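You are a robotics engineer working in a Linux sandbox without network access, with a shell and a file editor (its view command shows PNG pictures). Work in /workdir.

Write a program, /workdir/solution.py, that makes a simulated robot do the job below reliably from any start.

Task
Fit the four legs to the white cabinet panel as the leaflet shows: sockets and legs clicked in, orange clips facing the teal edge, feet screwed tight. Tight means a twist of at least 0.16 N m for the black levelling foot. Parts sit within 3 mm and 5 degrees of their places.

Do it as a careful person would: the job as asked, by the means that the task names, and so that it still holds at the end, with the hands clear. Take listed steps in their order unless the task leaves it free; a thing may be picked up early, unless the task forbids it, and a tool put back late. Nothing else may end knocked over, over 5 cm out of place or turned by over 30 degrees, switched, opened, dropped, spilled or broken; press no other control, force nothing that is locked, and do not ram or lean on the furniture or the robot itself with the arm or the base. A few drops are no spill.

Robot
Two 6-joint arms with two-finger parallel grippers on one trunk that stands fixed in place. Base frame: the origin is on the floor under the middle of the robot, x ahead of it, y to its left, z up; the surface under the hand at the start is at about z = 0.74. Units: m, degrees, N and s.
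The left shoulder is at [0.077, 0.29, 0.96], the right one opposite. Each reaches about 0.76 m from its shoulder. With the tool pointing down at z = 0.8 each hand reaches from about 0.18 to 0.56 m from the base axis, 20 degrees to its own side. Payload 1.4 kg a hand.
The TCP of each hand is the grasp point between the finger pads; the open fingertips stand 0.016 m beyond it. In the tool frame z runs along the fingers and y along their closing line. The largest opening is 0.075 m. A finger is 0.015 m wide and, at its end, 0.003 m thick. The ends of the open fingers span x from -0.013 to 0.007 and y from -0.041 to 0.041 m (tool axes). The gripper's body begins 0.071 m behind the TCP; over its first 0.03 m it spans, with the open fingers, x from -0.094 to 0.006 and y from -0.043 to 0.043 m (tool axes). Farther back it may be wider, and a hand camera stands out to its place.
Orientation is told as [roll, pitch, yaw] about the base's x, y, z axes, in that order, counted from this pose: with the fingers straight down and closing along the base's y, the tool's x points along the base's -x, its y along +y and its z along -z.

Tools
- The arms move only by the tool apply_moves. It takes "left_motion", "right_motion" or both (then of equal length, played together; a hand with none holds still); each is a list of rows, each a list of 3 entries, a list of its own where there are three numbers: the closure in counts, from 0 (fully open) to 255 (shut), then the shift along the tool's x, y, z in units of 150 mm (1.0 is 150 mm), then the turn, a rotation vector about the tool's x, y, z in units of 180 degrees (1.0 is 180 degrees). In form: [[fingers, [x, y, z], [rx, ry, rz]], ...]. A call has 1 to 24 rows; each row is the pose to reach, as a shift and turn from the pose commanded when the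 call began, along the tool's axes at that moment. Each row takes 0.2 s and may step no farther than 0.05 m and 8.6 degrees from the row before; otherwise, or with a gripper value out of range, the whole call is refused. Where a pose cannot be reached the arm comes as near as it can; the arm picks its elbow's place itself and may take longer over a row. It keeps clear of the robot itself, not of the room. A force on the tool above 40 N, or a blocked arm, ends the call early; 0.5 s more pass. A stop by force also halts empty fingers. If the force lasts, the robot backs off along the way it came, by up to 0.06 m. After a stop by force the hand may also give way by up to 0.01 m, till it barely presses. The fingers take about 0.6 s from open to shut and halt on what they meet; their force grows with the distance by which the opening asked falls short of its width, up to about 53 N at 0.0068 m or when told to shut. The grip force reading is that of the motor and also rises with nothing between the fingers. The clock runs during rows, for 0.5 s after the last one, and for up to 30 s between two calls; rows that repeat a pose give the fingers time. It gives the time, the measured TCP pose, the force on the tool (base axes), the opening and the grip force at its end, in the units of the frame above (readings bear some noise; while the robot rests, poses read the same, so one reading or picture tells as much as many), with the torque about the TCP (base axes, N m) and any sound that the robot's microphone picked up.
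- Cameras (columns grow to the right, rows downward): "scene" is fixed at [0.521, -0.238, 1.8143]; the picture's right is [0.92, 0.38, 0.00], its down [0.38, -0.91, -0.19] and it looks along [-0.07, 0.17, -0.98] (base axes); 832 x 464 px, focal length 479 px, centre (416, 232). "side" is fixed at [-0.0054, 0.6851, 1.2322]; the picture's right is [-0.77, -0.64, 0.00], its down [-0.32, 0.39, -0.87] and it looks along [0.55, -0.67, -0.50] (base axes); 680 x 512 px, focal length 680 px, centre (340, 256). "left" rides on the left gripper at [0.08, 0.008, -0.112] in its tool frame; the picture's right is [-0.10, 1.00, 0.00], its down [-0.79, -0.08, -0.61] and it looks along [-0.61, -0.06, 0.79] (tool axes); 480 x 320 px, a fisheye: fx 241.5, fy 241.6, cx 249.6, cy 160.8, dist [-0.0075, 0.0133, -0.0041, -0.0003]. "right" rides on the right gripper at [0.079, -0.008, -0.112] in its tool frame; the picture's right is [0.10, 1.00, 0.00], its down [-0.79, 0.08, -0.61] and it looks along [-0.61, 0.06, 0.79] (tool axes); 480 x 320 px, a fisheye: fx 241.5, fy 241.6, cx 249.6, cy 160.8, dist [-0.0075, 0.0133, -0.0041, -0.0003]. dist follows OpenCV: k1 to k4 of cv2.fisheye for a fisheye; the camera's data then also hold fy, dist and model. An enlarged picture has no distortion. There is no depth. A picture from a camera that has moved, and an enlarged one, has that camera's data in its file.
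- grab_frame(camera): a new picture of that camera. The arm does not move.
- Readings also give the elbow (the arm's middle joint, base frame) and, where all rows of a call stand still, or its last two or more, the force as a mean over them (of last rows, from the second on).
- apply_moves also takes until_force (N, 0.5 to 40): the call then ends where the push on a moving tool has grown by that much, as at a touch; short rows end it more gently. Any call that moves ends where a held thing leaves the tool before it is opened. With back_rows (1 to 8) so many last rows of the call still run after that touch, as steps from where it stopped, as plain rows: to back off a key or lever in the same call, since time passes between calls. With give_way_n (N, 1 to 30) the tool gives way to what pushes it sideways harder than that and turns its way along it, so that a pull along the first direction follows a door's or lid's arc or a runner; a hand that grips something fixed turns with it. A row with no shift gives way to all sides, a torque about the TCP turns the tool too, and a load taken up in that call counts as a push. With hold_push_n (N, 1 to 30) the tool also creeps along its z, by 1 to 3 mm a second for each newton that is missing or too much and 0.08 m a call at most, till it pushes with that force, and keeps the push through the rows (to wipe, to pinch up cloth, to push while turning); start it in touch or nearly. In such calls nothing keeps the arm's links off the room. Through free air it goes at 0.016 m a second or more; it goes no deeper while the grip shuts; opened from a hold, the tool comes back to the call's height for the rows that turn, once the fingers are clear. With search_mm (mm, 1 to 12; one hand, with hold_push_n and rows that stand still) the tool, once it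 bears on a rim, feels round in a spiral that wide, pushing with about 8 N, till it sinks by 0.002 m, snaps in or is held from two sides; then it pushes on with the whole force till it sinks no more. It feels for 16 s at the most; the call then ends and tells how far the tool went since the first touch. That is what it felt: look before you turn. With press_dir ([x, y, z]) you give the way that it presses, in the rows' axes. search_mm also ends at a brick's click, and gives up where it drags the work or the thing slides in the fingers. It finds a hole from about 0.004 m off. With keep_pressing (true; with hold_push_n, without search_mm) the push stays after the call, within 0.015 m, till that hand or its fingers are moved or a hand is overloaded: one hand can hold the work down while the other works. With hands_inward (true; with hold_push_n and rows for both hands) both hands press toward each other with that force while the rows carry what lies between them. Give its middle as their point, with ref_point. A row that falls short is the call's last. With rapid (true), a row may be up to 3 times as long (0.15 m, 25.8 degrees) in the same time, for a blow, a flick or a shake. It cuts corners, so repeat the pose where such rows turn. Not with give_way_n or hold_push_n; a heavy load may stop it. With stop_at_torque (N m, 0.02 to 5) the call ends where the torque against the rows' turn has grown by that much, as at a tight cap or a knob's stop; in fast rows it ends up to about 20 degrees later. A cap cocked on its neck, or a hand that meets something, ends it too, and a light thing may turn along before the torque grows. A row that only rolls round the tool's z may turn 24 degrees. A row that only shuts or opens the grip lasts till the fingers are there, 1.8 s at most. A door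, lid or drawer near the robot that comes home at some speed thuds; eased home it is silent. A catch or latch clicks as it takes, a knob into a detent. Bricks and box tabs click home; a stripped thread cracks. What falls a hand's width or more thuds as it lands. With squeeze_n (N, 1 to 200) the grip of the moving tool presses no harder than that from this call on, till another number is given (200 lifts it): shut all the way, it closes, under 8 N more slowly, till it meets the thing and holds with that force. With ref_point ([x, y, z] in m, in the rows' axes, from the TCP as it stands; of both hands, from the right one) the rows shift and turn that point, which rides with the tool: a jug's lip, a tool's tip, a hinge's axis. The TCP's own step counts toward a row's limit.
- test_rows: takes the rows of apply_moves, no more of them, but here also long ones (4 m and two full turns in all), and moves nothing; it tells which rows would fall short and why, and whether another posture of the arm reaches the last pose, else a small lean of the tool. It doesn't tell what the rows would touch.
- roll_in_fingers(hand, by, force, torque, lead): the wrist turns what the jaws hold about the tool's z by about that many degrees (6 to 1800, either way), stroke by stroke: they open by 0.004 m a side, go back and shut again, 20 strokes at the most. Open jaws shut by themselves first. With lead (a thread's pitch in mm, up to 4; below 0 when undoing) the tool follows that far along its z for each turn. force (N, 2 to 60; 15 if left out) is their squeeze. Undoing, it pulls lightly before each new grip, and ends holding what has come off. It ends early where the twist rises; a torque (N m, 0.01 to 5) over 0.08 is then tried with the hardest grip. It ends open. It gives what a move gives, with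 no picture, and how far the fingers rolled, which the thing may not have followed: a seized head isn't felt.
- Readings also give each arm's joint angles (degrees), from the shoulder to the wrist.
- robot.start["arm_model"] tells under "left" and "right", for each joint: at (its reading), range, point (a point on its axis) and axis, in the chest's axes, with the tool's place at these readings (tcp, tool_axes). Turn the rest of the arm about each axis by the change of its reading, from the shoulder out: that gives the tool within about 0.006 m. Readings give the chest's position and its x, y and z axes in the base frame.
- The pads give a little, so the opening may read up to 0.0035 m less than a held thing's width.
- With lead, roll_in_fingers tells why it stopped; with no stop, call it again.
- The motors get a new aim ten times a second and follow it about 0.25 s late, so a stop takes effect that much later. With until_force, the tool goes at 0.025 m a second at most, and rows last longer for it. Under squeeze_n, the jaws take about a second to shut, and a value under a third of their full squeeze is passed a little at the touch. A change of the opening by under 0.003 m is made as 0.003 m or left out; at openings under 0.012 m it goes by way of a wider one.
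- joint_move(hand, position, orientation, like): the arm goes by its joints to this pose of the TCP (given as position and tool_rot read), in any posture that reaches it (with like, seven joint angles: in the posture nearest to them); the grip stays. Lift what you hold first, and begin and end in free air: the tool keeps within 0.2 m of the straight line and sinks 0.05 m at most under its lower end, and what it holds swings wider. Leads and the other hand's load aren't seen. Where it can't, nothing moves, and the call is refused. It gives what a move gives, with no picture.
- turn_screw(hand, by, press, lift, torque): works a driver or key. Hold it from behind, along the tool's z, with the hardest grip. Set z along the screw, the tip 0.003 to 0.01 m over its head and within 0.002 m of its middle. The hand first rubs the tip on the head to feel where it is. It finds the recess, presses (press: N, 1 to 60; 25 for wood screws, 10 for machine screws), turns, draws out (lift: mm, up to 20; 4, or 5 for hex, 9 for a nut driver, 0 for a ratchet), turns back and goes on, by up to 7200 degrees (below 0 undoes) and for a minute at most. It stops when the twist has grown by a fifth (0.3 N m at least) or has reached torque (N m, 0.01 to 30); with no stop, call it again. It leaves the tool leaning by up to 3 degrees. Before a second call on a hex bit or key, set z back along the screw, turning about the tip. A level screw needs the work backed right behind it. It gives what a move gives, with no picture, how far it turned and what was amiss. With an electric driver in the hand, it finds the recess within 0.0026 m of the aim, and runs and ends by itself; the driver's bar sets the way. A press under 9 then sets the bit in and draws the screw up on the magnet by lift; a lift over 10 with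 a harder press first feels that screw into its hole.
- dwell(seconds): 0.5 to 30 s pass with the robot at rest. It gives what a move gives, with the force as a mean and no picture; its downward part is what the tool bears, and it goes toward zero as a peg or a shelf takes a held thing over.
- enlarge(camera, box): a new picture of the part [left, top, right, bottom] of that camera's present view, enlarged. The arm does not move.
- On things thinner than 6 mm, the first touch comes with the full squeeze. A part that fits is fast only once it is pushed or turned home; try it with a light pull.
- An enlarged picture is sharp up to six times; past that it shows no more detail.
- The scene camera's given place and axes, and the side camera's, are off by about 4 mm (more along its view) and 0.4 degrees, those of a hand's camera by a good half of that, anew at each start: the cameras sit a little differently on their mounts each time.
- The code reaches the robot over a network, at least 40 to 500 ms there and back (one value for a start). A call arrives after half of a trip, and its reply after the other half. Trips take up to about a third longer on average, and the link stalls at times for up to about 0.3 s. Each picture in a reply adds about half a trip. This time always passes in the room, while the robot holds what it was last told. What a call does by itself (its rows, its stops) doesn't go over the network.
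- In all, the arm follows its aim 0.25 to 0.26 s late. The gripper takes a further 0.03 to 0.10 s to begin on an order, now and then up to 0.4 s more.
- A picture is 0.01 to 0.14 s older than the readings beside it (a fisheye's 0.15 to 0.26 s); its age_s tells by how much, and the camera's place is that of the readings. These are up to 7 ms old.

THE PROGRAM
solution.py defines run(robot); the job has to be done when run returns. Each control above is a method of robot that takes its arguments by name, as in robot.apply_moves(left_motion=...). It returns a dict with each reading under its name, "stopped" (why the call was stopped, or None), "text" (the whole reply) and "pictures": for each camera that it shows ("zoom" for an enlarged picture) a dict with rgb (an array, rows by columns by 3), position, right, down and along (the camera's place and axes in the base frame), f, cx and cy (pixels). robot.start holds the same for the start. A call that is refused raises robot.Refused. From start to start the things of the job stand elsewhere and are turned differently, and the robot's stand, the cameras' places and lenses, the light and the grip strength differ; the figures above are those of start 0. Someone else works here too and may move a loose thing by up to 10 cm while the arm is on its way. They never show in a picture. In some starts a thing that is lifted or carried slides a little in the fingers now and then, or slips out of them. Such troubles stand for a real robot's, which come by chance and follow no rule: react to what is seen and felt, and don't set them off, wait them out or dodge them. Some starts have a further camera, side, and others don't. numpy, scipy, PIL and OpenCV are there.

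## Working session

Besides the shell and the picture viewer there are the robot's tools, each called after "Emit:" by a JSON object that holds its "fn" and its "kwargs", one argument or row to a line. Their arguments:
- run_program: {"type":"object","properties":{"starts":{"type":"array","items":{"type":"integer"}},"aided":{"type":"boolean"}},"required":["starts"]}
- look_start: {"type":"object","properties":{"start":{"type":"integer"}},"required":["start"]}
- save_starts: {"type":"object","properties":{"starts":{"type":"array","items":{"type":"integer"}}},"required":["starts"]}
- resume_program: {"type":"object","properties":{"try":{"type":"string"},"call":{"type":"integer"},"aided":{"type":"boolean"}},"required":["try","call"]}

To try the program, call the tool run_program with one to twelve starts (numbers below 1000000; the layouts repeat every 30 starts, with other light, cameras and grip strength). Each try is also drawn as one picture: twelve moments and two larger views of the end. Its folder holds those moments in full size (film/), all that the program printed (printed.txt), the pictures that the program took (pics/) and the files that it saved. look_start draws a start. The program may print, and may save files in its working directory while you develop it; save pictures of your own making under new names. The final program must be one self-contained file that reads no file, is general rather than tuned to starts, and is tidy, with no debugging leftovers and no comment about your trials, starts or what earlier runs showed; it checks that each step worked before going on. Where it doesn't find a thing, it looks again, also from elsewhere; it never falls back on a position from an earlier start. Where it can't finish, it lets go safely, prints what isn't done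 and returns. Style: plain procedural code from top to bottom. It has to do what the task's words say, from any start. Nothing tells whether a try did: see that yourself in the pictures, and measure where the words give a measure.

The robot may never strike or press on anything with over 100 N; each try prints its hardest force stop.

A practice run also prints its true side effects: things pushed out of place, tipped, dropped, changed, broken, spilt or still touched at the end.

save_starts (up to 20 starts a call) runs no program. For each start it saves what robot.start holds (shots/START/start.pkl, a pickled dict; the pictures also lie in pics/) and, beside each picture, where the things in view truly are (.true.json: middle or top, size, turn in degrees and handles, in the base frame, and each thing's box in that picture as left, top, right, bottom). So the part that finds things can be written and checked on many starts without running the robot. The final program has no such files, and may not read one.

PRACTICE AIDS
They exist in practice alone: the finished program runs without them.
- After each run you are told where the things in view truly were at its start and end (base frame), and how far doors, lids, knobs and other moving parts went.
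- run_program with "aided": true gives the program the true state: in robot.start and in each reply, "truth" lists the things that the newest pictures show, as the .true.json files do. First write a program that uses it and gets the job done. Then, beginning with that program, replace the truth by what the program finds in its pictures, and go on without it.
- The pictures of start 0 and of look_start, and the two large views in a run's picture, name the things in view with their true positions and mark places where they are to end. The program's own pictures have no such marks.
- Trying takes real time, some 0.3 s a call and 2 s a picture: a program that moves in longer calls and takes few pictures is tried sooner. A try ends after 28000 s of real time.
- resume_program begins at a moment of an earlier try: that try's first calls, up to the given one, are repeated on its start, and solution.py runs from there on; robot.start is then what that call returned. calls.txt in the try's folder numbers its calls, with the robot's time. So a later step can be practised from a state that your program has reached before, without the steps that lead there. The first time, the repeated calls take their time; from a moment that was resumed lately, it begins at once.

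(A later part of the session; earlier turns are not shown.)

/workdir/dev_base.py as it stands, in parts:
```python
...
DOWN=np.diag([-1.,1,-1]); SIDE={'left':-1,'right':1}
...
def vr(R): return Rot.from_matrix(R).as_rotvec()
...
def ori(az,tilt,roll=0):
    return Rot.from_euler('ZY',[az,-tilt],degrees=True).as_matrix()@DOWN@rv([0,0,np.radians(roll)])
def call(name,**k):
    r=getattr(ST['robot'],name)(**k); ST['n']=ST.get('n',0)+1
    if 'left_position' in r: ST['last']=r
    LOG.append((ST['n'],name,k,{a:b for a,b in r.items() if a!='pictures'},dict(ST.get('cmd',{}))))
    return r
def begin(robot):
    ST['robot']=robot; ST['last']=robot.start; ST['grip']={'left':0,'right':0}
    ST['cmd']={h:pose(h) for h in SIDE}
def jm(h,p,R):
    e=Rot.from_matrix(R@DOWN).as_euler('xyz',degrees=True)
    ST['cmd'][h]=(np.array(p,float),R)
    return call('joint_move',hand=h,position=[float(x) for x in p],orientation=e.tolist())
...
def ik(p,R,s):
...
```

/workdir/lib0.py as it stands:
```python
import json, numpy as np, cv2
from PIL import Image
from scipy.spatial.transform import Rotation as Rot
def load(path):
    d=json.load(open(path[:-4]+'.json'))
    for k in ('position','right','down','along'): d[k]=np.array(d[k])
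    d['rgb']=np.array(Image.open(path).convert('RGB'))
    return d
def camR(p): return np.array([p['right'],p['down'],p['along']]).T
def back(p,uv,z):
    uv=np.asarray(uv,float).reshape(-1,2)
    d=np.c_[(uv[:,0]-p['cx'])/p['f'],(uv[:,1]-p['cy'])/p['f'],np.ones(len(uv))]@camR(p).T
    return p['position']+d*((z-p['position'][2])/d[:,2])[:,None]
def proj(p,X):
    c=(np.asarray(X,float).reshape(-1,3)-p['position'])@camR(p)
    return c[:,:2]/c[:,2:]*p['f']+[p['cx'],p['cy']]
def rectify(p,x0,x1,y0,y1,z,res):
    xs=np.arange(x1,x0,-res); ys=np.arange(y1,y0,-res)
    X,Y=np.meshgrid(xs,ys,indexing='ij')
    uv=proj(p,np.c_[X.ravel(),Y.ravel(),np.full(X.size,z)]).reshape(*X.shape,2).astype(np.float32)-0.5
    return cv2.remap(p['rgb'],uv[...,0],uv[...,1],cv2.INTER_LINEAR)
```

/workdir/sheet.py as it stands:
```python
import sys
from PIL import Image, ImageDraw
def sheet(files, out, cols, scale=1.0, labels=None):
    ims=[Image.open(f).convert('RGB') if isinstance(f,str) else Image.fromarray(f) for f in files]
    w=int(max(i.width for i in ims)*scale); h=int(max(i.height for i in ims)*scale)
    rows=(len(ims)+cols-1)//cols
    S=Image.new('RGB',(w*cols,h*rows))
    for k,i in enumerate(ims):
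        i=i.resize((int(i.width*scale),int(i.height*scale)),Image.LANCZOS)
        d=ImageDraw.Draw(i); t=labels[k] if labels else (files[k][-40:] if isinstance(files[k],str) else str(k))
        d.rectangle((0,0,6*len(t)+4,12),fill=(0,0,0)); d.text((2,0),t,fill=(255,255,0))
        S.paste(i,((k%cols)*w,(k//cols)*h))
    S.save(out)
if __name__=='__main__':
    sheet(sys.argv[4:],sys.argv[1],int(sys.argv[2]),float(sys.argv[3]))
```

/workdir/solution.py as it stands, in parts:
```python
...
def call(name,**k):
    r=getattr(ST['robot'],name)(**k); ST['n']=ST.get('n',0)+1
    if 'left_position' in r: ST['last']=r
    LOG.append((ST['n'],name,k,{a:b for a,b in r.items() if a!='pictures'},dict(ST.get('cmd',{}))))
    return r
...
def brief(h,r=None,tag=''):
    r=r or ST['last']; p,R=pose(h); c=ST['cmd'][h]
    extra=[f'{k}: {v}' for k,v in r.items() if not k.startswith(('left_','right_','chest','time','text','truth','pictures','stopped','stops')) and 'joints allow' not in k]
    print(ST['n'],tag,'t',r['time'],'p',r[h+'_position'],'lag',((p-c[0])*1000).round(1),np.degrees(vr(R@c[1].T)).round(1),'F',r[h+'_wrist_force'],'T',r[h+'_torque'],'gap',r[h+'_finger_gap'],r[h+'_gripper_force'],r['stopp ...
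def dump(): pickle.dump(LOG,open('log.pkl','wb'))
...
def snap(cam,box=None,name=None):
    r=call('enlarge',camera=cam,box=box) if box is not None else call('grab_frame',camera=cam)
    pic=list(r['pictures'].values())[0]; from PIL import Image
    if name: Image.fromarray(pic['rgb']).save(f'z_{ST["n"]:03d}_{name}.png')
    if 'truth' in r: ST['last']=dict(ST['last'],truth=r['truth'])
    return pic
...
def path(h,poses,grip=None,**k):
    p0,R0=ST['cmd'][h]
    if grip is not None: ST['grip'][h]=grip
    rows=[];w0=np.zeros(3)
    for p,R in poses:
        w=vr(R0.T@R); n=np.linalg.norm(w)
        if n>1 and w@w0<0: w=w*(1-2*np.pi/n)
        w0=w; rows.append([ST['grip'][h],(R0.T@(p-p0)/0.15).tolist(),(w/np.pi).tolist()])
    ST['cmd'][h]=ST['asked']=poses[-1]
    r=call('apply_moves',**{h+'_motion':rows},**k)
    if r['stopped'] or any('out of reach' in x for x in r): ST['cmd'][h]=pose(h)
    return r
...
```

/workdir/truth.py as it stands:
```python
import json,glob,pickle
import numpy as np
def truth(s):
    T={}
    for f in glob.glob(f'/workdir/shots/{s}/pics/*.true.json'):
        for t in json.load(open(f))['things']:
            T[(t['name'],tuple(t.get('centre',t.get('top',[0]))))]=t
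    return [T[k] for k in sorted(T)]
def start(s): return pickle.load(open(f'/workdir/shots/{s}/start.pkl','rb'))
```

```bash
cd /workdir && d=$(ls -d runs/* | tail -1); cat $d/notes.txt | sed -E 's/ q\[[^]]*\]//; s/\[.stops so far[^]]*\]//' | cut -c1-220
```

```text
7 shut p[ 440.2 -247.4  783.4] lag[ 0. -0.  0.] 1mm 0.1deg F[0.28, 0.48, 1.1] g0.042 [0.44, -0.246, 0.764] y-91.0 t0  
12 over p[529.4  74.6 835. ] lag[-2. -0.  1.] 2mm 0.4deg F[-1.5, -1.2, 0.4] g0.042 [0.53, 0.075, 0.816] y-63.0 t0  
19 near p[530.   74.9 801. ] lag[-1. -0. -1.] 1mm 0.4deg F[1.8, 1.3, -0.6] g0.042 [0.53, 0.076, 0.781] y-63.0 t0  
20 f6 p[527.3  74.6 789.8] lag[25. 23. 46.] 57mm 8.7deg F[1.2, 0.9, 8.0] g0.042 [0.529, 0.075, 0.774] y-63.0 t1  
22 pulse14 p[528.   74.3 787.7] lag[26. 22. 44.] 56mm 8.7deg F[4.8, 4.7, 6.4] g0.042 [0.529, 0.075, 0.771] y-63.0 t1  
24 pulse18 p[526.2  75.  786.4] lag[24. 23. 43.] 54mm 9.0deg F[-7.4, -6.5, 6.9] g0.042 [0.529, 0.075, 0.77] y-64.0 t1  
26 pulse22 p[528.3  73.4 783. ] lag[26. 21. 39.] 52mm 8.5deg F[-3.1, -3.0, 7.6] g0.042 [0.529, 0.075, 0.766] y-64.0 t1  ['heard: snap']
28 pulse26 p[528.5  73.1 783.8] lag[26. 21. 40.] 52mm 9.0deg F[1.1, 0.9, 4.4] g0.042 [0.529, 0.075, 0.766] y-64.0 t1  
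30 pulse30 p[527.6  76.3 783.5] lag[0. 0. 0.] 53mm 9.6deg F[-13.3, -11.2, 7.7] g0.042 [0.53, 0.075, 0.766] y-64.0 t0 stopped in row 8 (right hand): the arm was blocked; the commanded pose is now the measured one 
```

```bash
cd /workdir && python3 - <<'EOF'
from truth import *
from lib0 import *
from sheet import sheet
ims=[]
for s in range(30):
    p=start(s)['pictures']['scene']
    for k in ('position','right','down','along'): p[k]=np.array(p[k])
    ims.append(rectify(p,-0.25,1.05,-0.8,0.8,0.74,0.005))
    if s<30: print(s,p['position'].round(2),round(p['f']),end=' | ')
sheet(ims,'v/a.png',6,0.8)
EOF
```

```text
0 [ 0.52 -0.24  1.81] 479 | 1 [ 0.16 -0.21  1.83] 506 | 2 [0.43 0.23 2.17] 620 | 3 [0.62 0.24 2.14] 637 | 4 [0.19 0.29 1.78] 614 | 5 [ 0.3  -0.25  1.85] 558 | 6 [0.56 0.3  1.79] 450 | 7 [ 0.29 -0.42  2.13] 568 | 8 [0.33 0.14 1.88] 470 | 9 [0.28 0.01 1.91] 441 | 10 [0.56 0.3  2.13] 637 | 11 [ 0.19 -0.07  1.83] 445 | 12 [ 0.15 -0.16  1.83] 431 | 13 [ 0.08 -0.14  2.22] 637 | 14 [ 0.1  -0.26  2.15] 599 | 15 [ 0.7  -0.23  1.77] 534 | 16 [0.25 0.22 1.83] 597 | 17 [ 0.23 -0.27  1.77] 459 | 18 [0.31 0.18 1.83] 527 | 19 [0.53 0.14 2.17] 637 | 20 [ 0.13 -0.27  2.17] 637 | 21 [ 0.52 -0.2   1.88] 513 | 22 [ 0.24 -0.04  1.87] 458 | 23 [0.69 0.01 1.8 ] 431 | 24 [0.16 0.52 2.13] 614 | 25 [0.27 0.4  2.16] 637 | 26 [0.35 0.16 1.86] 374 | 27 [ 0.48 -0.22  1.83] 449 | 28 [0.25 0.25 1.82] 555 | 29 [0.1  0.22 1.81] 443 | 
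```

View /workdir/v/a.png

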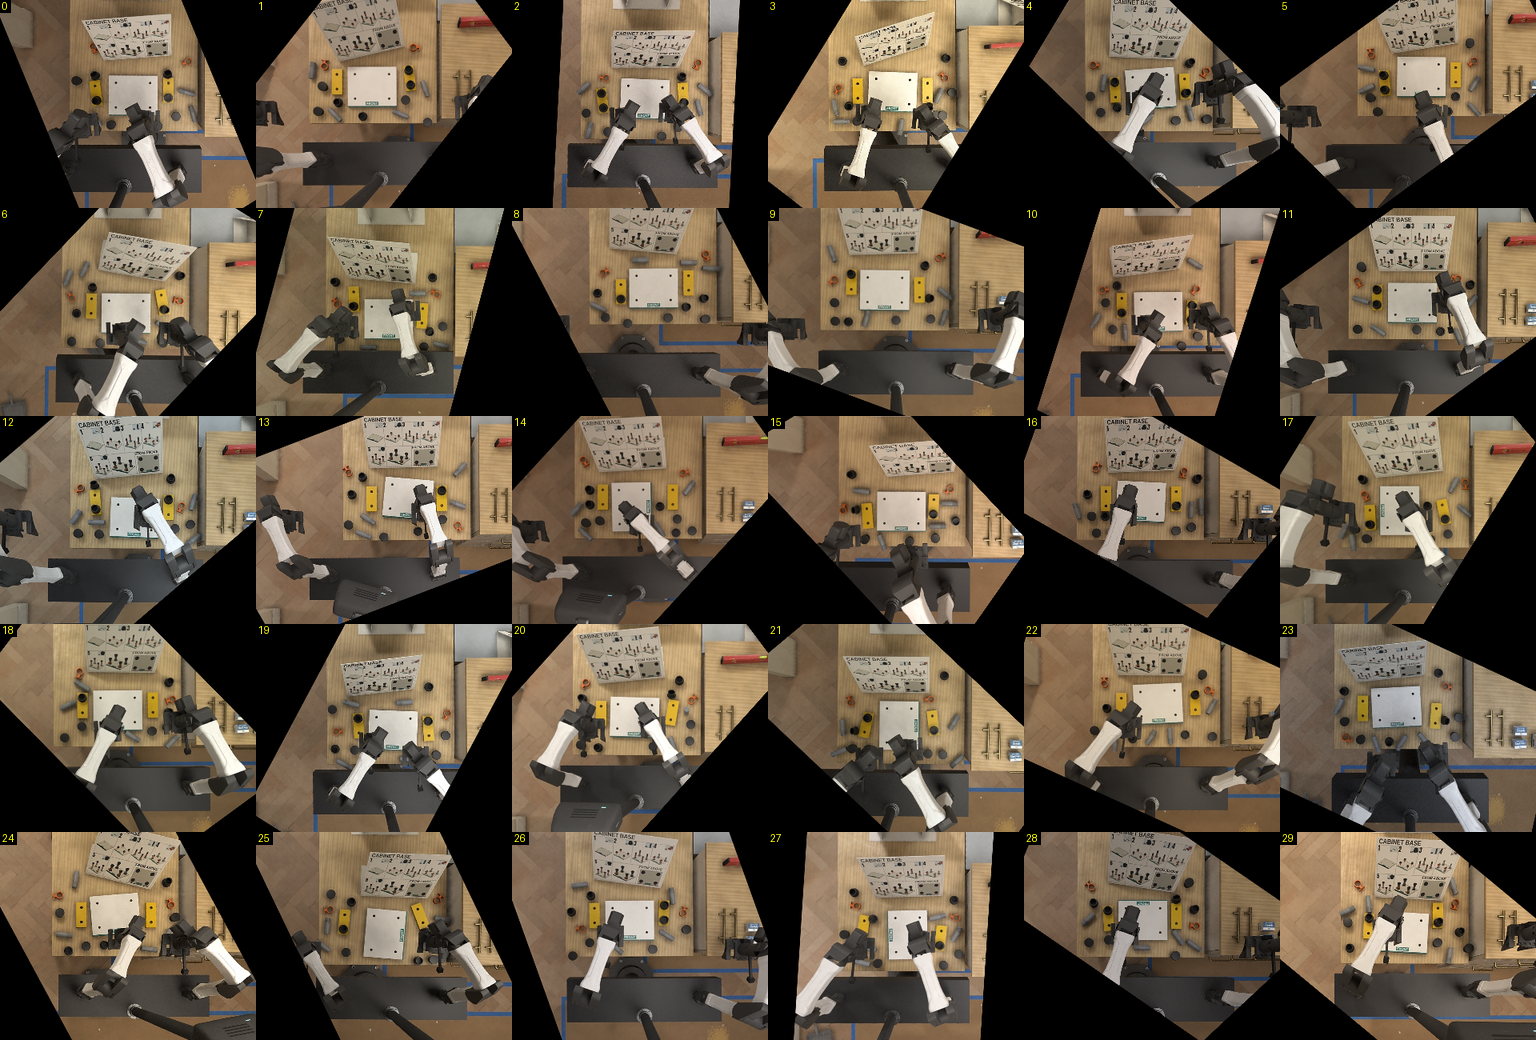

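```bash
cd /workdir && cat > t1.py <<'EOF'
from truth import *
from lib0 import *
for s in range(30):
    p=start(s)['pictures']['scene']
    for k in ('position','right','down','along'): p[k]=np.array(p[k])
    T=[t for t in truth(s) if any(w in t['name'] for w in ('leg','foot','clip','panel','rack'))]
    uv=proj(p,[t['centre'] for t in T]); m=np.minimum(np.minimum(uv[:,0],832-uv[:,0]),np.minimum(uv[:,1],464-uv[:,1]))*(p['position'][2]-.74)/p['f']
    print(s,len(T),round(m.min(),3),T[m.argmin()]['name'].split()[-1],end=' | ')
print()
exec(open('dev_base.py').read())
for run in ('004_start0','004_start11','009_start0','013_start0','015_start0'):
  L=pickle.load(open(f'runs/{run}/log.pkl','rb'))
  for h in SIDE:
    s=SIDE[h]; rows=[]; prev=None
    for e in L:
        if h+'_position' not in e[3] or h not in e[4]: continue
        r=e[3]; q=ik(np.array(r[h+'_position']),Rot.from_euler('xyz',r[h+'_tool_rot'],degrees=True).as_matrix()@DOWN,s); c=ik(*e[4][h],s)
        if prev is not None and np.abs(c-q).max()<0.03: rows.append(np.degrees(np.r_[q-prev,c-q]))
        prev=q
    A=np.array(rows); out=''
    for j in range(6):
        for sg in (1,-1):
            m=A[:,j]*sg>0.3
            out+=f" {np.median(A[m,6+j]):+.2f}({np.std(A[m,6+j]):.2f})" if m.sum()>2 else '     -      '
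        out+=' |'
    print(run,h[0],out)
EOF
python3 t1.py; grep -m3 -n "" runs/016_start0/calls.txt | cut -c1-300
```

```text
0 16 0.135 clip | 1 15 0.156 leg | 2 16 0.162 leg | 3 16 0.166 foot | 4 16 0.113 foot | 5 16 0.132 clip | 6 16 0.181 leg | 7 16 0.178 leg | 8 15 0.156 clip | 9 15 0.23 clip | 10 16 0.195 clip | 11 16 0.165 foot | 12 16 0.194 leg | 13 16 0.224 clip | 14 16 0.152 clip | 15 16 0.146 foot | 16 15 0.134 foot | 17 16 0.179 leg | 18 15 0.132 foot | 19 16 0.164 foot | 20 16 0.164 foot | 21 16 0.113 socket | 22 15 0.208 foot | 23 16 0.173 socket | 24 16 0.128 socket | 25 16 0.153 clip | 26 15 0.269 foot | 27 16 0.189 foot | 28 15 0.138 foot | 29 15 0.126 leg | 
004_start0 l  +0.08(0.16) -0.16(0.07) | +0.27(0.25) -0.37(0.35) | +0.10(0.36) -0.26(0.55) | +0.23(0.38) -0.27(0.20) | +0.25(0.22) -0.35(0.34) | +0.24(0.22) -0.24(0.17) |
004_start0 r  +0.09(0.17) -0.11(0.14) | +0.25(0.25) -0.54(0.41) | +0.08(0.32) -0.26(0.49) | +0.29(0.41) -0.11(0.32) | +0.34(0.22) -0.22(0.14) | +0.24(0.14) -0.16(0.20) |
004_start11 l  +0.12(0.11) -0.17(0.10) | +0.45(0.23) -0.39(0.43) | +0.23(0.33) -0.49(0.40) | +0.42(0.34) -0.11(0.33) | +0.16(0.17) -0.43(0.32) | +0.18(0.15) -0.16(0.16) |
004_start11 r  +0.11(0.11) -0.06(0.10) | +0.35(0.25) -0.50(0.37) | +0.30(0.28) -0.19(0.45) | +0.19(0.32) -0.07(0.29) | +0.18(0.12) -0.30(0.18) | +0.13(0.15) -0.24(0.15) |
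009_start0 l  +0.19(0.10) +0.04(0.16) | +0.31(0.27) -0.24(0.42) | -0.02(0.30) -0.19(0.40) | -0.01(0.40) -0.25(0.49) | -0.09(0.24)     -       | +0.26(0.18) -0.18(0.19) |
009_start0 r      -           -       |     -           -       |     -           -       |     -           -       |     -           -       |     -           -       |
013_start0 l  +0.22(0.18)     -       | +0.34(0.16)     -       |     -       -0.22(0.27) |     -       +0.03(0.49) |     -           -       |     -           -       |
013_start0 r  +0.21(0.07)     -       | +0.39(0.22) -0.27(0.34) | -0.09(0.29) -0.15(0.41) | +0.19(0.45) -0.11(0.49) |     -       -0.64(0.22) |     -       -0.22(0.04) |
015_start0 l  +0.01(0.08) -0.21(0.14) | -0.18(0.62) -0.18(0.52) | +0.15(0.43) +0.32(0.23) | -0.33(0.49) -0.27(0.43) | +0.03(0.46) +0.03(0.27) | +0.13(0.13) -0.67(0.21) |
015_start0 r      -           -       |     -           -       |     -           -       |     -           -       |     -           -       |     -           -       |
1:1 1.5 s joint_move
2:2 2.8 s joint_move
3:3 3.9 s apply_moves
```

```bash
cd /workdir && cat > t1.py <<'EOF'
from truth import *
from lib0 import *
from sheet import sheet
for run in ('003_start0','004_start0','013_start0'):
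    L=pickle.load(open(f'runs/{run}/log.pkl','rb')) if glob.glob(f'runs/{run}/log.pkl') else []
    E=[e for e in L if e[1]=='enlarge']; F=sorted(glob.glob(f'runs/{run}/pics/*zoom.png')); seen=set()
    for e,f in zip(E,F):
        k=(e[2]['camera'],e[2]['box'][2]-e[2]['box'][0],e[2]['box'][3]-e[2]['box'][1])
        if k in seen or len(seen)>3: continue
        seen.add(k); p=load(f); print(run,e[2],p['rgb'].shape,p['f'],p['cx'],p['cy'])
names=set()
for s in range(30):
    for t in truth(s):
        if t['name'] not in names: names.add(t['name'])
print(names)
ims=[]
for s in (8,26,15,23):
    p=start(s)['pictures']['scene']
    for k in ('position','right','down','along'): p[k]=np.array(p[k])
    im=rectify(p,-0.2,0.3,-0.55,0.55,0.89,0.0016).copy()
    for x in (0.1,0.0): cv2.line(im,(0,int((0.3-x)/0.0016)),(700,int((0.3-x)/0.0016)),(255,0,0),1)
    for y in (0.4,-0.4): cv2.line(im,(int((0.55-y)/0.0016),0),(int((0.55-y)/0.0016),400),(255,0,0),1)
    ims.append(im)
sheet(ims,'v/a.png',2,1)
EOF
python3 t1.py
```

```text
004_start0 {'camera': 'right', 'box': [70, 0, 430, 290]} (480, 480, 3) 207.6 239.0 268.1
004_start0 {'camera': 'left', 'box': [70, 0, 430, 290]} (480, 480, 3) 207.6 239.0 268.1
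013_start0 {'camera': 'side', 'box': [356, 100, 437, 181]} (512, 680, 3) 4300.5 -17.1 986.1
013_start0 {'camera': 'side', 'box': [348, 155, 483, 290]} (512, 680, 3) 2580.3 53.7 383.1
013_start0 {'camera': 'right', 'box': [150, 40, 350, 240]} (480, 480, 3) 495.2 238.7 294.9
013_start0 {'camera': 'side', 'box': [349, 148, 485, 284]} (512, 680, 3) 2561.3 50.1 406.6
{'bar handle', 'socket rack', 'shelf pin box', 'grey cabinet leg', 'orange plinth clip', 'black levelling foot', 'black leg socket', 'white cabinet panel'}
```

View /workdir/v/a.png

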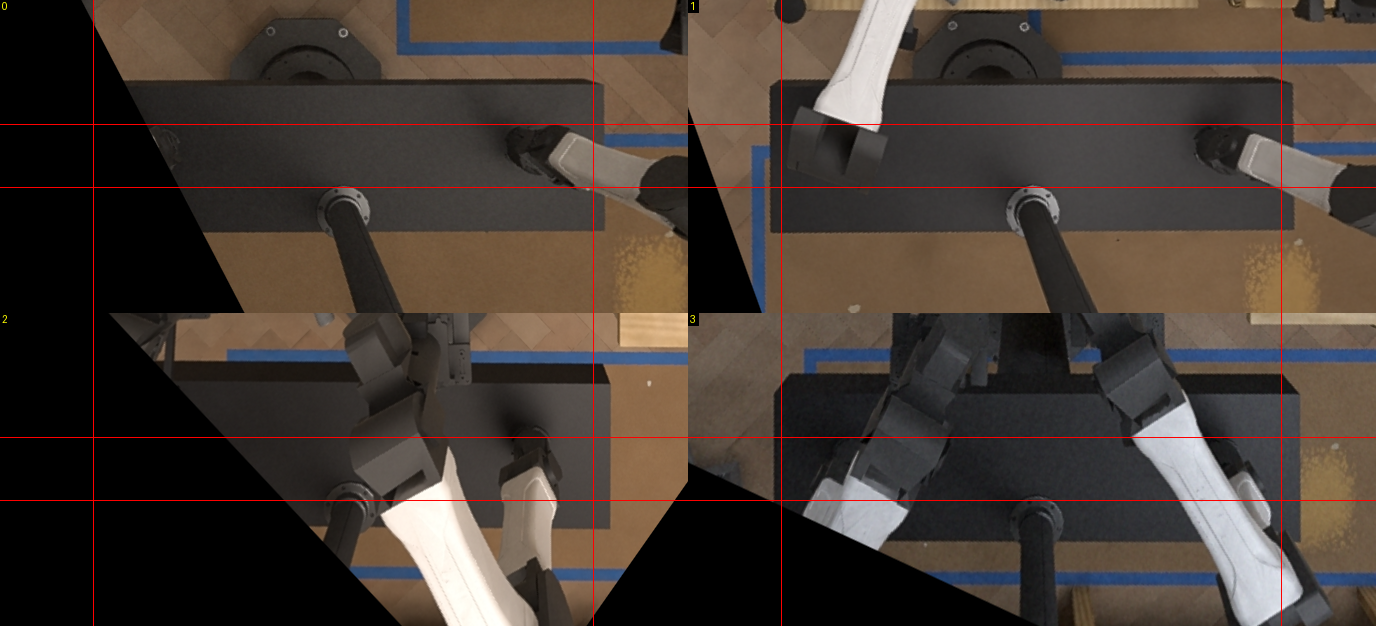

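```bash
cd /workdir && python3 - <<'EOF'
from truth import *
o=[]
for s in range(30):
    T=[t for t in truth(s) if any(w in t['name'] for w in ('leg','foot','clip'))]
    t=min(T,key=lambda t:t['centre'][0]); o.append((t['centre'][0],t['centre'][1],s,t['name'].split()[-1]))
print(sorted(o)[:12])
EOF
cat > exp.py <<'EOF'
def run(robot):
    begin(robot); h='right'; jm('left',[0.1,0.55,1.02],ori(90,0)); p0=np.array([0.36,-0.1,0.93]); jm(h,p0,ori(40,0)); R0=ori(40,0)
    def ok(p,R):
        r=call('test_rows',right_motion=[[0,(R0.T@(np.array([0.36,p[1],p[2]])-p0)/0.15).tolist(),(vr(R0.T@R)/np.pi).tolist()],[0,(R0.T@(np.array(p)-p0)/0.15).tolist(),(vr(R0.T@R)/np.pi).tolist()]])
        return r['text']
    good=ok([0.35,-0.1,0.9],ori(40,0)); print(good[:200])
    for y,z,az,tilt in ((-0.05,0.76,0,0),(-0.05,0.76,90,0),(-0.05,0.86,90,0),(-0.05,0.92,90,0),(-0.05,0.70,90,0),(-0.05,0.76,150,30),(-0.05,0.66,150,30),(-0.3,0.76,0,0),(-0.3,0.76,90,0),(-0.3,0.9,90,0),(-0.3,0.95,0,0),(-0.3,0.85,0,68),(-0.45,0.77,0,0)):
        lo,hi=0.05,0.36; why=''
        for i in range(7):
            m=(lo+hi)/2; t=ok([m,y,z],ori(az,tilt))
            if t[:25]==good[:25] and 'short' not in t.replace(good,''): hi=m
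            else: lo=m; why=t
        print(y,z,az,tilt,round(hi,3),why[:150].replace('\n',' '))
EOF
cat dev_base.py exp.py > solution.py
```

```text
[(0.178, 0.095, 7, 'leg'), (0.184, 0.263, 19, 'leg'), (0.186, -0.18, 10, 'foot'), (0.203, -0.38, 21, 'leg'), (0.204, -0.132, 2, 'foot'), (0.221, 0.178, 6, 'foot'), (0.224, -0.293, 27, 'foot'), (0.246, -0.313, 11, 'leg'), (0.258, -0.196, 25, 'socket'), (0.259, 0.342, 17, 'leg'), (0.261, -0.029, 3, 'leg'), (0.262, 0.089, 15, 'leg')]
```

Emit:
{"fn": "run_program", "kwargs": {
  "starts": [30]
}}

```text
start 30: the program ran to its end; ended at 22 s after 94 calls; force stops 0; side effects: none; picture: runs/017_start30/film.png
truly, at the start (base frame, m): white cabinet panel middle [0.452, -0.03, 0.749], turned -90.0 degrees; orange plinth clip middle [0.747, 0.214, 0.748], turned -70.0 degrees; orange plinth clip middle [0.66, -0.362, 0.748], turned -156.0 degrees; black leg socket middle [0.421, 0.191, 0.764], turned -82.0 degrees; grey cabinet leg middle [0.302, 0.321, 0.756], turned 141.0 degrees; black levelling foot middle [0.542, 0.313, 0.757], turned -110.0 degrees; black leg socket middle [0.44, -0.247, 0.764], turned -90.0 degrees; grey cabinet leg middle [0.34, -0.398, 0.756], turned -73.0 degrees; black levelling foot middle [0.268, -0.184, 0.757], turned 81.0 degrees; black leg socket middle [0.573, 0.201, 0.76], turned -158.0 degrees; grey cabinet leg middle [0.304, 0.194, 0.756], turned -56.0 degrees; black levelling foot middle [0.274, 0.101, 0.757], turned 166.0 degrees; black leg socket middle [0.584, -0.243, 0.76], turned -147.0 degrees; grey cabinet leg middle [0.473, -0.359, 0.756], turned -105.0 degrees; black levelling foot middle [0.327, -0.294, 0.757], turned -22.0 degrees; socket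 rack middle [0.485, -0.247, 0.748], turned -90.0 degrees
truly, at the end (base frame, m): white cabinet panel middle [0.452, -0.03, 0.749], turned -90.0 degrees; orange plinth clip middle [0.747, 0.214, 0.748], turned -70.0 degrees; orange plinth clip middle [0.66, -0.362, 0.748], turned -156.0 degrees; black leg socket middle [0.421, 0.191, 0.764], turned -82.0 degrees; grey cabinet leg middle [0.302, 0.321, 0.756], turned 141.0 degrees; black levelling foot middle [0.542, 0.313, 0.757], turned -110.0 degrees; black leg socket middle [0.44, -0.247, 0.764], turned -90.0 degrees; grey cabinet leg middle [0.34, -0.398, 0.756], turned -73.0 degrees; black levelling foot middle [0.268, -0.184, 0.757], turned 81.0 degrees; black leg socket middle [0.573, 0.201, 0.76], turned -158.0 degrees; grey cabinet leg middle [0.304, 0.194, 0.756], turned -56.0 degrees; black levelling foot middle [0.274, 0.101, 0.757], turned 166.0 degrees; black leg socket middle [0.584, -0.243, 0.76], turned -147.0 degrees; grey cabinet leg middle [0.473, -0.359, 0.756], turned -105.0 degrees; black levelling foot middle [0.327, -0.294, 0.757], turned -22.0 degrees; socket rack middle [0.485, -0.247, 0.748], turned -90.0 degrees
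every row is in reach
-0.05 0.76 0 0 0.171 right hand would fall short: row 2 (row 2: the arm would meet the robot's body; short by 0.005 m and 0.0 degrees; no clear posture reaches the last po
-0.05 0.76 90 0 0.227 right hand would fall short: row 2 (row 2: the arm would meet the robot's body; short by 0.004 m and 0.0 degrees; no clear posture reaches the last po
-0.05 0.86 90 0 0.205 right hand would fall short: row 2 (row 2: the arm would meet the robot's body; short by 0.005 m and 0.0 degrees; no clear posture reaches the last po
-0.05 0.92 90 0 0.052 
-0.05 0.7 90 0 0.19 right hand would fall short: row 2 (row 2: the arm would meet the robot's body; short by 0.005 m and 0.0 degrees; no clear posture reaches the last po
-0.05 0.76 150 30 0.241 right hand would fall short: row 2 (row 2: the arm would meet the robot's body; short by 0.005 m and 0.0 degrees; no clear posture reaches the last po
-0.05 0.66 150 30 0.195 right hand would fall short: row 2 (row 2: the arm would meet the robot's body; short by 0.005 m and 0.0 degrees; no clear posture reaches the last po
-0.3 0.76 0 0 0.205 right hand would fall short: row 2 (row 2: the arm would meet the robot's body; short by 0.004 m and 0.0 degrees; no clear posture reaches the last po
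-0.3 0.76 90 0 0.227 right hand would fall short: row 2 (row 2: the arm would meet the robot's body; short by 0.004 m and 0.0 degrees; no clear posture reaches the last po
-0.3 0.9 90 0 0.188 right hand would fall short: row 2 (row 2: the arm would meet the robot's body; short by 0.005 m and 0.0 degrees; no clear posture reaches the last po
-0.3 0.95 0 0 0.164 right hand would fall short: row 2 (row 2: the arm would meet the robot's body; short by 0.003 m and 0.0 degrees; no clear posture reaches the last po
-0.3 0.85 0 68 0.36 right hand would fall short: row 1, 2 (row 1: joint 3 at its end (1 is at the shoulder); short by 0.005 m and 2.0 degrees; no clear posture reaches th
-0.45 0.77 0 0 0.171 right hand would fall short: row 2 (row 2: the arm would meet the robot's body; short by 0.003 m and 0.0 degrees; no clear posture reaches the last po
```

```bash
mkdir -p /workdir/src && cd /workdir && cat > src/a_core.py <<'EOF'
"""Fit four legs to the cabinet panel: sockets, legs, clips, feet.

Poses are 4 x 4 matrices in the base frame; lengths are in m and angles in rad.
"""
import cv2
import numpy as np
from scipy.optimize import least_squares
from scipy.spatial.transform import Rotation

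DEG = np.pi / 180
TABLE = 0.74
UP = np.array([0.0, 0.0, 1.0])
HANDS = ("left", "right")

# What the program knows at present; run() fills these in.
JOB = {}
ARM = {}


class Setback(Exception):
    """A step did not work out and has to be tried anew."""


# ---------------------------------------------------------------- poses

def shift(x=0.0, y=0.0, z=0.0):
    steps = np.stack(np.broadcast_arrays(x, y, z), -1)
    pose = np.tile(np.eye(4), steps.shape[:-1] + (1, 1))
    pose[..., :3, 3] = steps
    return pose


def spin(axis, angle):
    i, j = {"x": (1, 2), "y": (2, 0), "z": (0, 1)}[axis]
    pose = np.tile(np.eye(4), np.shape(angle) + (1, 1))
    pose[..., i, i] = pose[..., j, j] = np.cos(angle)
    pose[..., j, i] = np.sin(angle)
    pose[..., i, j] = -np.sin(angle)
    return pose


def pose_of(vector):
    """The pose for a shift and a rotation vector."""
    pose = shift(*vector[:3])
    pose[:3, :3] = Rotation.from_rotvec(vector[3:]).as_matrix()
    return pose


def vector_of(pose):
    return np.concatenate([pose[..., :3, 3], Rotation.from_matrix(pose[..., :3, :3]).as_rotvec()], -1)


def inverse(pose):
    return np.linalg.inv(pose)


def carry(pose, points):
    """Points given in a frame, seen from outside it."""
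    return np.asarray(points) @ np.swapaxes(pose[..., :3, :3], -1, -2) + (
        pose[..., None, :3, 3] if np.ndim(points) > 1 else pose[..., :3, 3])


def length(vectors):
    return np.linalg.norm(vectors, axis=-1)


def unit(vectors):
    return vectors / np.maximum(length(vectors), 1e-12)[..., None]


def wrap(angle):
    return (angle + np.pi) % (2 * np.pi) - np.pi


def heading(pose):
    return np.arctan2(pose[1, 0], pose[0, 0])


def pointing(azimuth, tilt):
    """Fingers down, then swung toward the azimuth by tilt, which lowers the hand's camera."""
    return spin("z", azimuth) @ spin("y", np.pi - tilt)


# ---------------------------------------------------------------- the arms

SHOULDER = {"left": np.array([0.06, 0.3, 0.96]), "right": np.array([0.06, -0.3, 0.96])}
SHOULDER_LINK, UPPER_ARM, FOREARM, WRIST_LINK, ELBOW_BEND = 0.02, 0.264, 0.2523, 0.074, 13.76 * DEG
TOOL = shift(0.044, 0, 0.1663)
JOINT_AXES = (2, 1, 1, 1, 0, 2)
JOINT_LOW = np.array([-140, -85, 26, -86, -86, -116]) * DEG
JOINT_HIGH = np.array([140, 115, 172, 86, 86, 116]) * DEG
LINK_MASS = np.array([1.47, 0.98, 0.47, 0.4, 0.7])
STIFFNESS = np.array([80.0, 80.0, 80.0, 10.0, 10.0, 10.0])
SAG = np.array([0.03, 0.03, 0.1, 0.28, 0.25, 0.2]) * DEG
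# Spread of an arm's errors: joint zeros, sag, place of the shoulder, place of the camera.
ERROR_SPREAD = np.concatenate([
    np.array([1, 1, 1, 4, 2, 4]) * DEG, np.array([0.001, 0.02, 0.04, 0.08, 0.08, 0.001]) * DEG,
    [0.015, 0.01, 0.01, 0.5 * DEG, DEG, 0.01 * DEG], [0.0025] * 3, [0.25 * DEG] * 3])
FULL_GAP = 0.075


def links(hand, q):
    """The frames of the six joints and of the tool."""
    q = np.moveaxis(q, -1, 0)
    steps = [shift(*SHOULDER[hand]) @ spin("z", q[0]), shift(SHOULDER_LINK) @ spin("y", q[1]),
             shift(z=UPPER_ARM) @ spin("y", q[2] - ELBOW_BEND), shift(z=FOREARM) @ spin("y", q[3] + ELBOW_BEND),
             shift(z=WRIST_LINK) @ spin("x", q[4]), spin("z", q[5]), TOOL]
    frames = [steps[0]]
    for step in steps[1:]:
        frames.append(frames[-1] @ step)
    return np.stack(frames, -3)


def joints(hand, tool):
    """Joint angles for tool poses; out of reach, the elbow comes out straight and so beyond its range."""
    x, y, z = np.moveaxis((tool @ inverse(TOOL))[..., :3, 3] - SHOULDER[hand], -1, 0)
    pan = np.arctan2(y, x)
    turned = spin("z", -pan) @ tool
    pitch = np.arctan2(turned[..., 0, 2], turned[..., 2, 2]) % (2 * np.pi)
    wrist = spin("y", -pitch) @ turned
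    out, up = np.hypot(x, y) - SHOULDER_LINK - WRIST_LINK * np.sin(pitch), z - WRIST_LINK * np.cos(pitch)
    elbow = np.arccos(np.clip((out**2 + up**2 - UPPER_ARM**2 - FOREARM**2) / (2 * UPPER_ARM * FOREARM), -1, 1))
    lift = np.arctan2(out, up) - np.arctan2(FOREARM * np.sin(elbow), UPPER_ARM + FOREARM * np.cos(elbow))
    return np.stack([pan, lift, elbow + ELBOW_BEND, pitch - lift - elbow - ELBOW_BEND,
                     np.arctan2(-wrist[..., 1, 2], wrist[..., 2, 2]),
                     np.arctan2(-wrist[..., 0, 1], wrist[..., 0, 0])], -1)


def slack(q):
    """How far the joints are from the ends of their ranges."""
    return np.minimum(q - JOINT_LOW, JOINT_HIGH - q).min(-1)


def torques(frames, point, force):
    """Joint torques from a force at a point."""
    axes = np.stack([frames[..., j, :3, axis] for j, axis in enumerate(JOINT_AXES)], -2)
    return (axes * np.cross(point[..., None, :] - frames[..., :6, :3, 3], force)).sum(-1)


def sag(hand, q, errors):
    frames = links(hand, q)
    at, tool = frames[..., :3, 3], frames[..., 5, :, :]
    middles = [(at[..., k, :] + at[..., k + 1, :]) / 2 for k in (1, 2, 3)]
    middles += [carry(tool, (0, 0, 0.02)), carry(tool, (0.012, 0, 0.08))]
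    load = sum(torques(frames, middle, -9.81 * mass * UP) * (np.arange(6) <= k + 1)
               for k, (middle, mass) in enumerate(zip(middles, LINK_MASS)))
    return load * (SAG + errors[6:12])


def mount(hand, errors):
    return shift(*SHOULDER[hand]) @ pose_of(errors[12:18]) @ shift(*-SHOULDER[hand])


def true_links(hand, q, errors=None):
    """Where the arm truly is when its motors read q."""
    errors = ARM[hand]["errors"] if errors is None else errors
    return mount(hand, errors) @ links(hand, q + errors[:6] + sag(hand, q, errors))


def motor_angles(hand, tool, force=None):
    """What to tell the motors so that the tool truly gets there and presses with that force."""
    errors = ARM[hand]["errors"]
    q = joints(hand, inverse(mount(hand, errors)) @ tool)
    aim = np.where((q[..., 2:3] > ELBOW_BEND + 1e-6), q - errors[:6] - sag(hand, q, errors), 0.0)
    if force is not None:
        frames = links(hand, q)
        aim = aim + torques(frames, frames[..., 6, :3, 3], force) * (1 / STIFFNESS + SAG)
    return aim


# ---------------------------------------------------------------- talking to the robot

def ask(control, **arguments):
    """Call the robot and keep its latest readings and what it heard."""
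    reply = getattr(JOB["robot"], control)(**arguments)
    if "left_position" in reply:
        JOB["readings"] = reply
    JOB["snaps"] += "snap" in str(reply.get("heard", ""))
    return reply


def reading(hand, name):
    return np.array(JOB["readings"][f"{hand}_{name}"])


def read_pose(hand):
    pose = shift(*reading(hand, "position"))
    pose[:3, :3] = Rotation.from_euler("xyz", reading(hand, "tool_rot"), degrees=True).as_matrix()
    return pose @ pointing(0, 0)


def read_angles(hand):
    return joints(hand, read_pose(hand))


def tool_pose(hand):
    return true_links(hand, read_angles(hand))[6]


def small_steps(hand, waypoints, pace):
    """Joint angles, one set a row, along straight lines in joint space through the waypoints."""
    rows, last = [], ARM[hand]["aim"]
    for q in waypoints:
        poses = links(hand, np.linspace(last, q, 13))[:, 6]
        moves = vector_of(inverse(poses[:-1]) @ poses[1:])
        count = 12 * max(length(moves[:, :3]).max() / 0.047, length(moves[:, 3:]).max() / (8.2 * DEG)) / pace
        rows += list(np.linspace(last, q, max(int(np.ceil(count)), 1) + 1)[1:])
        last = q
    return rows


def drive(hand, waypoints, pace=1.0, rest=0, **options):
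    """Move through the waypoints (motor angles). Returns why the arm stopped early, or None."""
    arm = ARM[hand]
    todo = small_steps(hand, waypoints, pace)
    todo += todo[-1:] * rest
    while todo:
        moves = vector_of(inverse(links(hand, arm["aim"])[6]) @ links(hand, np.array(todo[:24]))[:, 6])
        count = int(np.argmax(np.append(length(moves[:, 3:]) > 170 * DEG, True)))
        rows = [[arm["fingers"], (move[:3] / 0.15).tolist(), (move[3:] / np.pi).tolist()] for move in moves[:count]]
        reply = ask("apply_moves", **{hand + "_motion": rows}, **options)
        trouble = reply["stopped"] or next((key for key in reply if "out of reach" in key), None)
        if trouble:
            arm["aim"] = read_angles(hand)
            return trouble
        arm["aim"], todo = todo[count - 1], todo[count:]
    return None


def move(hand, waypoints, pace=1.0, rest=0):
    trouble = drive(hand, waypoints, pace, rest)
    if trouble:
        raise Setback(f"the {hand} arm stopped: {trouble}")


def set_fingers(hand, gap):
    """Open to that gap, or with 0 shut with the full force. Returns the gap that is read."""
    ARM[hand]["fingers"] = int(round(255 * (1 - min(gap / FULL_GAP, 1))))
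    drive(hand, [ARM[hand]["aim"]], rest=3)
    return float(reading(hand, "finger_gap"))


def joint_move(hand, q):
    pose = links(hand, q)[6]
    angles = Rotation.from_matrix((pose @ pointing(0, 0))[:3, :3]).as_euler("xyz", degrees=True)
    reply = ask("joint_move", hand=hand, position=pose[:3, 3].tolist(), orientation=angles.tolist())
    ARM[hand]["aim"] = read_angles(hand) if reply["stopped"] else q


# ---------------------------------------------------------------- pictures

def camera_pose(picture):
    pose = shift(*picture["position"])
    pose[:3, :3] = np.array([picture["right"], picture["down"], picture["along"]]).T
    return pose


def view_of(picture, pose):
    return {"rgb": np.asarray(picture["rgb"], np.float32), "pose": pose, "f": picture["f"],
            "centre": np.array([picture["cx"], picture["cy"]]), "hidden": []}


def project(view, points):
    seen = carry(inverse(view["pose"]), points)
    return seen[..., :2] / np.maximum(seen[..., 2:], 1e-3) * view["f"] + view["centre"]


def sample(image, pixels):
    """Image values at pixel positions of shape (rows, columns, 2)."""
    pixels = (pixels - 0.5).astype(np.float32)
    return cv2.remap(image, pixels[..., 0], pixels[..., 1], cv2.INTER_LINEAR, borderMode=cv2.BORDER_REPLICATE)


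def within(view, pixels, margin=2):
    return ((pixels > margin) & (pixels < np.array(view["rgb"].shape[1::-1]) - margin)).all(-1)


def scene_view(box=None):
    if box is None:
        picture = ask("grab_frame", camera="scene")["pictures"]["scene"]
    else:
        picture = ask("enlarge", camera="scene", box=[int(round(edge)) for edge in box])["pictures"]["zoom"]
    return view_of(picture, shift(z=JOB["scene_lift"]) @ camera_pose(picture))


def fisheye_pixels(hand, tool, points):
    lens = ARM[hand]["lens"]
    seen = carry(inverse(tool @ ARM[hand]["camera"]), points)
    return unit(seen[..., :2]) * np.arctan2(length(seen[..., :2]), seen[..., 2])[..., None] * lens[0] + lens[1:]


def hand_view(hand, points, margin=8):
    """An enlarged picture from the hand's camera that takes in these points."""
    arm, tool = ARM[hand], tool_pose(hand)
    pixels = fisheye_pixels(hand, tool, points)
    low = np.clip(pixels.min(0) - margin, (70, 0), (350, 240))
    high = np.clip(pixels.max(0) + margin, low + 80, (430, 320))
    picture = ask("enlarge", camera=hand, box=[int(edge) for edge in (*low, *high)])["pictures"]["zoom"]
    on_camera = inverse(read_pose(hand) @ arm["camera"]) @ camera_pose(picture)
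    view = view_of(picture, tool @ arm["camera"] @ pose_of(arm["errors"][18:]) @ on_camera)
    view["on_camera"] = on_camera
    half = reading(hand, "finger_gap") / 2
    for side in (-1, 1):
        finger = [(x, side * (half + y), z) for x, z, thick in FINGER for y in (-0.002, thick + 0.002)]
        view["hidden"].append(project(view, carry(tool, finger)))
    return view
EOF
cat > exp.py <<'EOF'
import pickle
FINGER = ((0.008, 0.018, 0.003), (-0.009, 0.018, 0.003), (0.008, -0.072, 0.024), (-0.094, -0.052, 0.024))
def run(robot):
    JOB.update(robot=robot,readings=robot.start,snaps=0,scene_lift=0.0); out={'truth':robot.start['truth'],'views':[],'tiles':[]}
    for hand in HANDS:
        p=robot.start['pictures'][hand]
        ARM[hand]={'errors':np.zeros(24),'fingers':0,'camera':inverse(read_pose(hand))@camera_pose(p),'lens':np.array([p['f'],p['cx'],p['cy']])}
    park={h:np.array([s*80,-10,105,80,0,0])*DEG for h,s in zip(HANDS,(1,-1))}
    for hand in HANDS: joint_move(hand,park[hand])
    def small(v): return dict(v,rgb=v['rgb'].astype(np.uint8))
    whole=scene_view(); out['whole']=small(whole); out['ARM']=ARM
    k=min(6,(whole['pose'][2,3]-TABLE)/whole['f']/0.001); w,h=832/k,464/k
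    X,Y=np.meshgrid(np.arange(0.14,0.85,0.02),np.arange(-0.56,0.57,0.02)); px=project(whole,np.c_[X.ravel(),Y.ravel(),X.ravel()*0+TABLE]); px=px[within(whole,px)]
    lo,hi=px.min(0),px.max(0); n=np.ceil((hi-lo)/[w,h]).astype(int)
    for x in np.linspace(lo[0],max(hi[0]-w,lo[0]),n[0]):
        for y in np.linspace(lo[1],max(hi[1]-h,lo[1]),n[1]):
            if ((px>[x,y])&(px<[x+w,y+h])).all(1).any(): out['tiles'].append(small(scene_view([x,y,min(x+w,832),min(y+h,464)])))
    T=ask('grab_frame',camera='scene')['truth']; out['truth']=T
    pn=[t for t in T if 'panel' in t['name']][0]; c=np.array(pn['centre']); c[2]=0.758
    corners=carry(shift(*c)@spin('z',pn['yaw']*DEG),[(x,y,0) for x in (-.15,.15) for y in (-.123,.123)])
    rng=np.random.default_rng(0)
    for hand in HANDS:
        N=6000; tool=shift(*(c+rng.uniform([-0.2,-0.35,0.13],[0.08,0.35,0.24],(N,3))).T)@pointing(rng.uniform(-np.pi,np.pi,N),rng.uniform(-25,45,N)*DEG)
        q=motor_angles(hand,tool); px=fisheye_pixels(hand,tool,corners)
        ok=(slack(q)>5*DEG)&((px>(80,20))&(px<(420,230))).all((1,2))&(tool[:,0,3]>0.27)&(tool[:,1,3]*SHOULDER[hand][1]>-0.04)&(carry(tool,(0.086,0,-0.117))[:,2]>0.93)
        q=q[ok]; chosen=[q[np.argmin(length(q-np.median(q,0)))]]
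        while len(chosen)<8: chosen.append(q[np.argmax(np.min([length(q-c_) for c_ in chosen],0))])
        for q in chosen:
            joint_move(hand,q); drive(hand,[q],rest=0)
            out['views'].append((hand,read_angles(hand),small(hand_view(hand,corners,25))))
        print(hand,ok.sum(),len(out['tiles']))
        joint_move(hand,park[hand])
    pickle.dump(out,open('data.pkl','wb'))
EOF
cat src/a_core.py exp.py > solution.py; python3 - <<'EOF'
exec(open('/workdir/src/a_core.py').read())
for h,s in zip(HANDS,(1,-1)): print(links(h,np.array([s*80,-10,105,80,0,0])*DEG)[:,:3,3].round(3).tolist())
q=np.random.uniform(JOINT_LOW,JOINT_HIGH,(5,6))*0.5+np.array([0,.2,.6,.3,0,0]); print(np.abs(joints('left',links('left',q)[:,6])-q).max())
EOF
```

```text
[[0.06, 0.3, 0.96], [0.063, 0.32, 0.96], [0.056, 0.275, 1.22], [0.099, 0.52, 1.258], [0.1, 0.526, 1.185], [0.1, 0.526, 1.185], [0.095, 0.498, 1.015]]
[[0.06, -0.3, 0.96], [0.063, -0.32, 0.96], [0.056, -0.275, 1.22], [0.099, -0.52, 1.258], [0.1, -0.526, 1.185], [0.1, -0.526, 1.185], [0.095, -0.498, 1.015]]
8.881784197001252e-16
```

Emit:
{"fn": "run_program", "kwargs": {
  "starts": [37],
  "aided": true
}}

```text
start 37: the program ran to its end; ended at 58 s after 60 calls; force stops 0; side effects: none; picture: runs/018_start37/film.png
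truly, at the start (base frame, m): white cabinet panel middle [0.352, -0.03, 0.749], turned -90.0 degrees; orange plinth clip middle [0.453, 0.297, 0.748], turned 124.0 degrees; orange plinth clip middle [0.511, -0.32, 0.748], turned 141.0 degrees; black leg socket middle [0.431, 0.185, 0.764], turned -88.0 degrees; grey cabinet leg middle [0.178, 0.095, 0.756], turned -166.0 degrees; black levelling foot middle [0.258, 0.184, 0.757], turned -73.0 degrees; black leg socket middle [0.611, -0.301, 0.76], turned -156.0 degrees; grey cabinet leg middle [0.512, -0.211, 0.756], turned 4.0 degrees; black levelling foot middle [0.309, -0.365, 0.757], turned -91.0 degrees; black leg socket middle [0.581, 0.3, 0.76], turned 131.0 degrees; grey cabinet leg middle [0.268, 0.363, 0.756], turned -155.0 degrees; black levelling foot middle [0.228, 0.272, 0.757], turned -94.0 degrees; black leg socket middle [0.276, -0.285, 0.76], turned -34.0 degrees; grey cabinet leg middle [0.195, -0.357, 0.756], turned 166.0 degrees; black levelling foot middle [0.185, -0.25, 0.757], turned -132.0 degrees; socket rack middle [0.375, -0.238, 0.748], turned -93.0 degrees
truly, at the end (base frame, m): white cabinet panel middle [0.352, -0.03, 0.749], turned -90.0 degrees; orange plinth clip middle [0.453, 0.297, 0.748], turned 124.0 degrees; orange plinth clip middle [0.511, -0.32, 0.748], turned 141.0 degrees; black leg socket middle [0.431, 0.185, 0.764], turned -88.0 degrees; grey cabinet leg middle [0.178, 0.095, 0.756], turned -166.0 degrees; black levelling foot middle [0.258, 0.184, 0.757], turned -73.0 degrees; black leg socket middle [0.611, -0.301, 0.76], turned -156.0 degrees; grey cabinet leg middle [0.512, -0.211, 0.756], turned 4.0 degrees; black levelling foot middle [0.309, -0.365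, 0.757], turned -91.0 degrees; black leg socket middle [0.581, 0.3, 0.76], turned 131.0 degrees; grey cabinet leg middle [0.268, 0.363, 0.756], turned -155.0 degrees; black levelling foot middle [0.228, 0.272, 0.757], turned -94.0 degrees; black leg socket middle [0.276, -0.285, 0.76], turned -34.0 degrees; grey cabinet leg middle [0.195, -0.357, 0.756], turned 166.0 degrees; black levelling foot middle [0.185, -0.25, 0.757], turned -132.0 degrees; shelf pin box middle [0.224, -0.668, 0.903], turned -86.0 degrees
left 68 6
right 75 6
```

```bash
cd /workdir && cat > t1.py <<'EOF'
import pickle,sys
from sheet import sheet
D=pickle.load(open('runs/018_start37/data.pkl','rb'))
sheet([D['whole']['rgb']]+[t['rgb'] for t in D['tiles'][:3]],'v/a.png',2,0.9)
sheet([v[2]['rgb'] for v in D['views']],'v/b.png',8,0.38)
EOF
python3 t1.py
```

```text
(no output)
```

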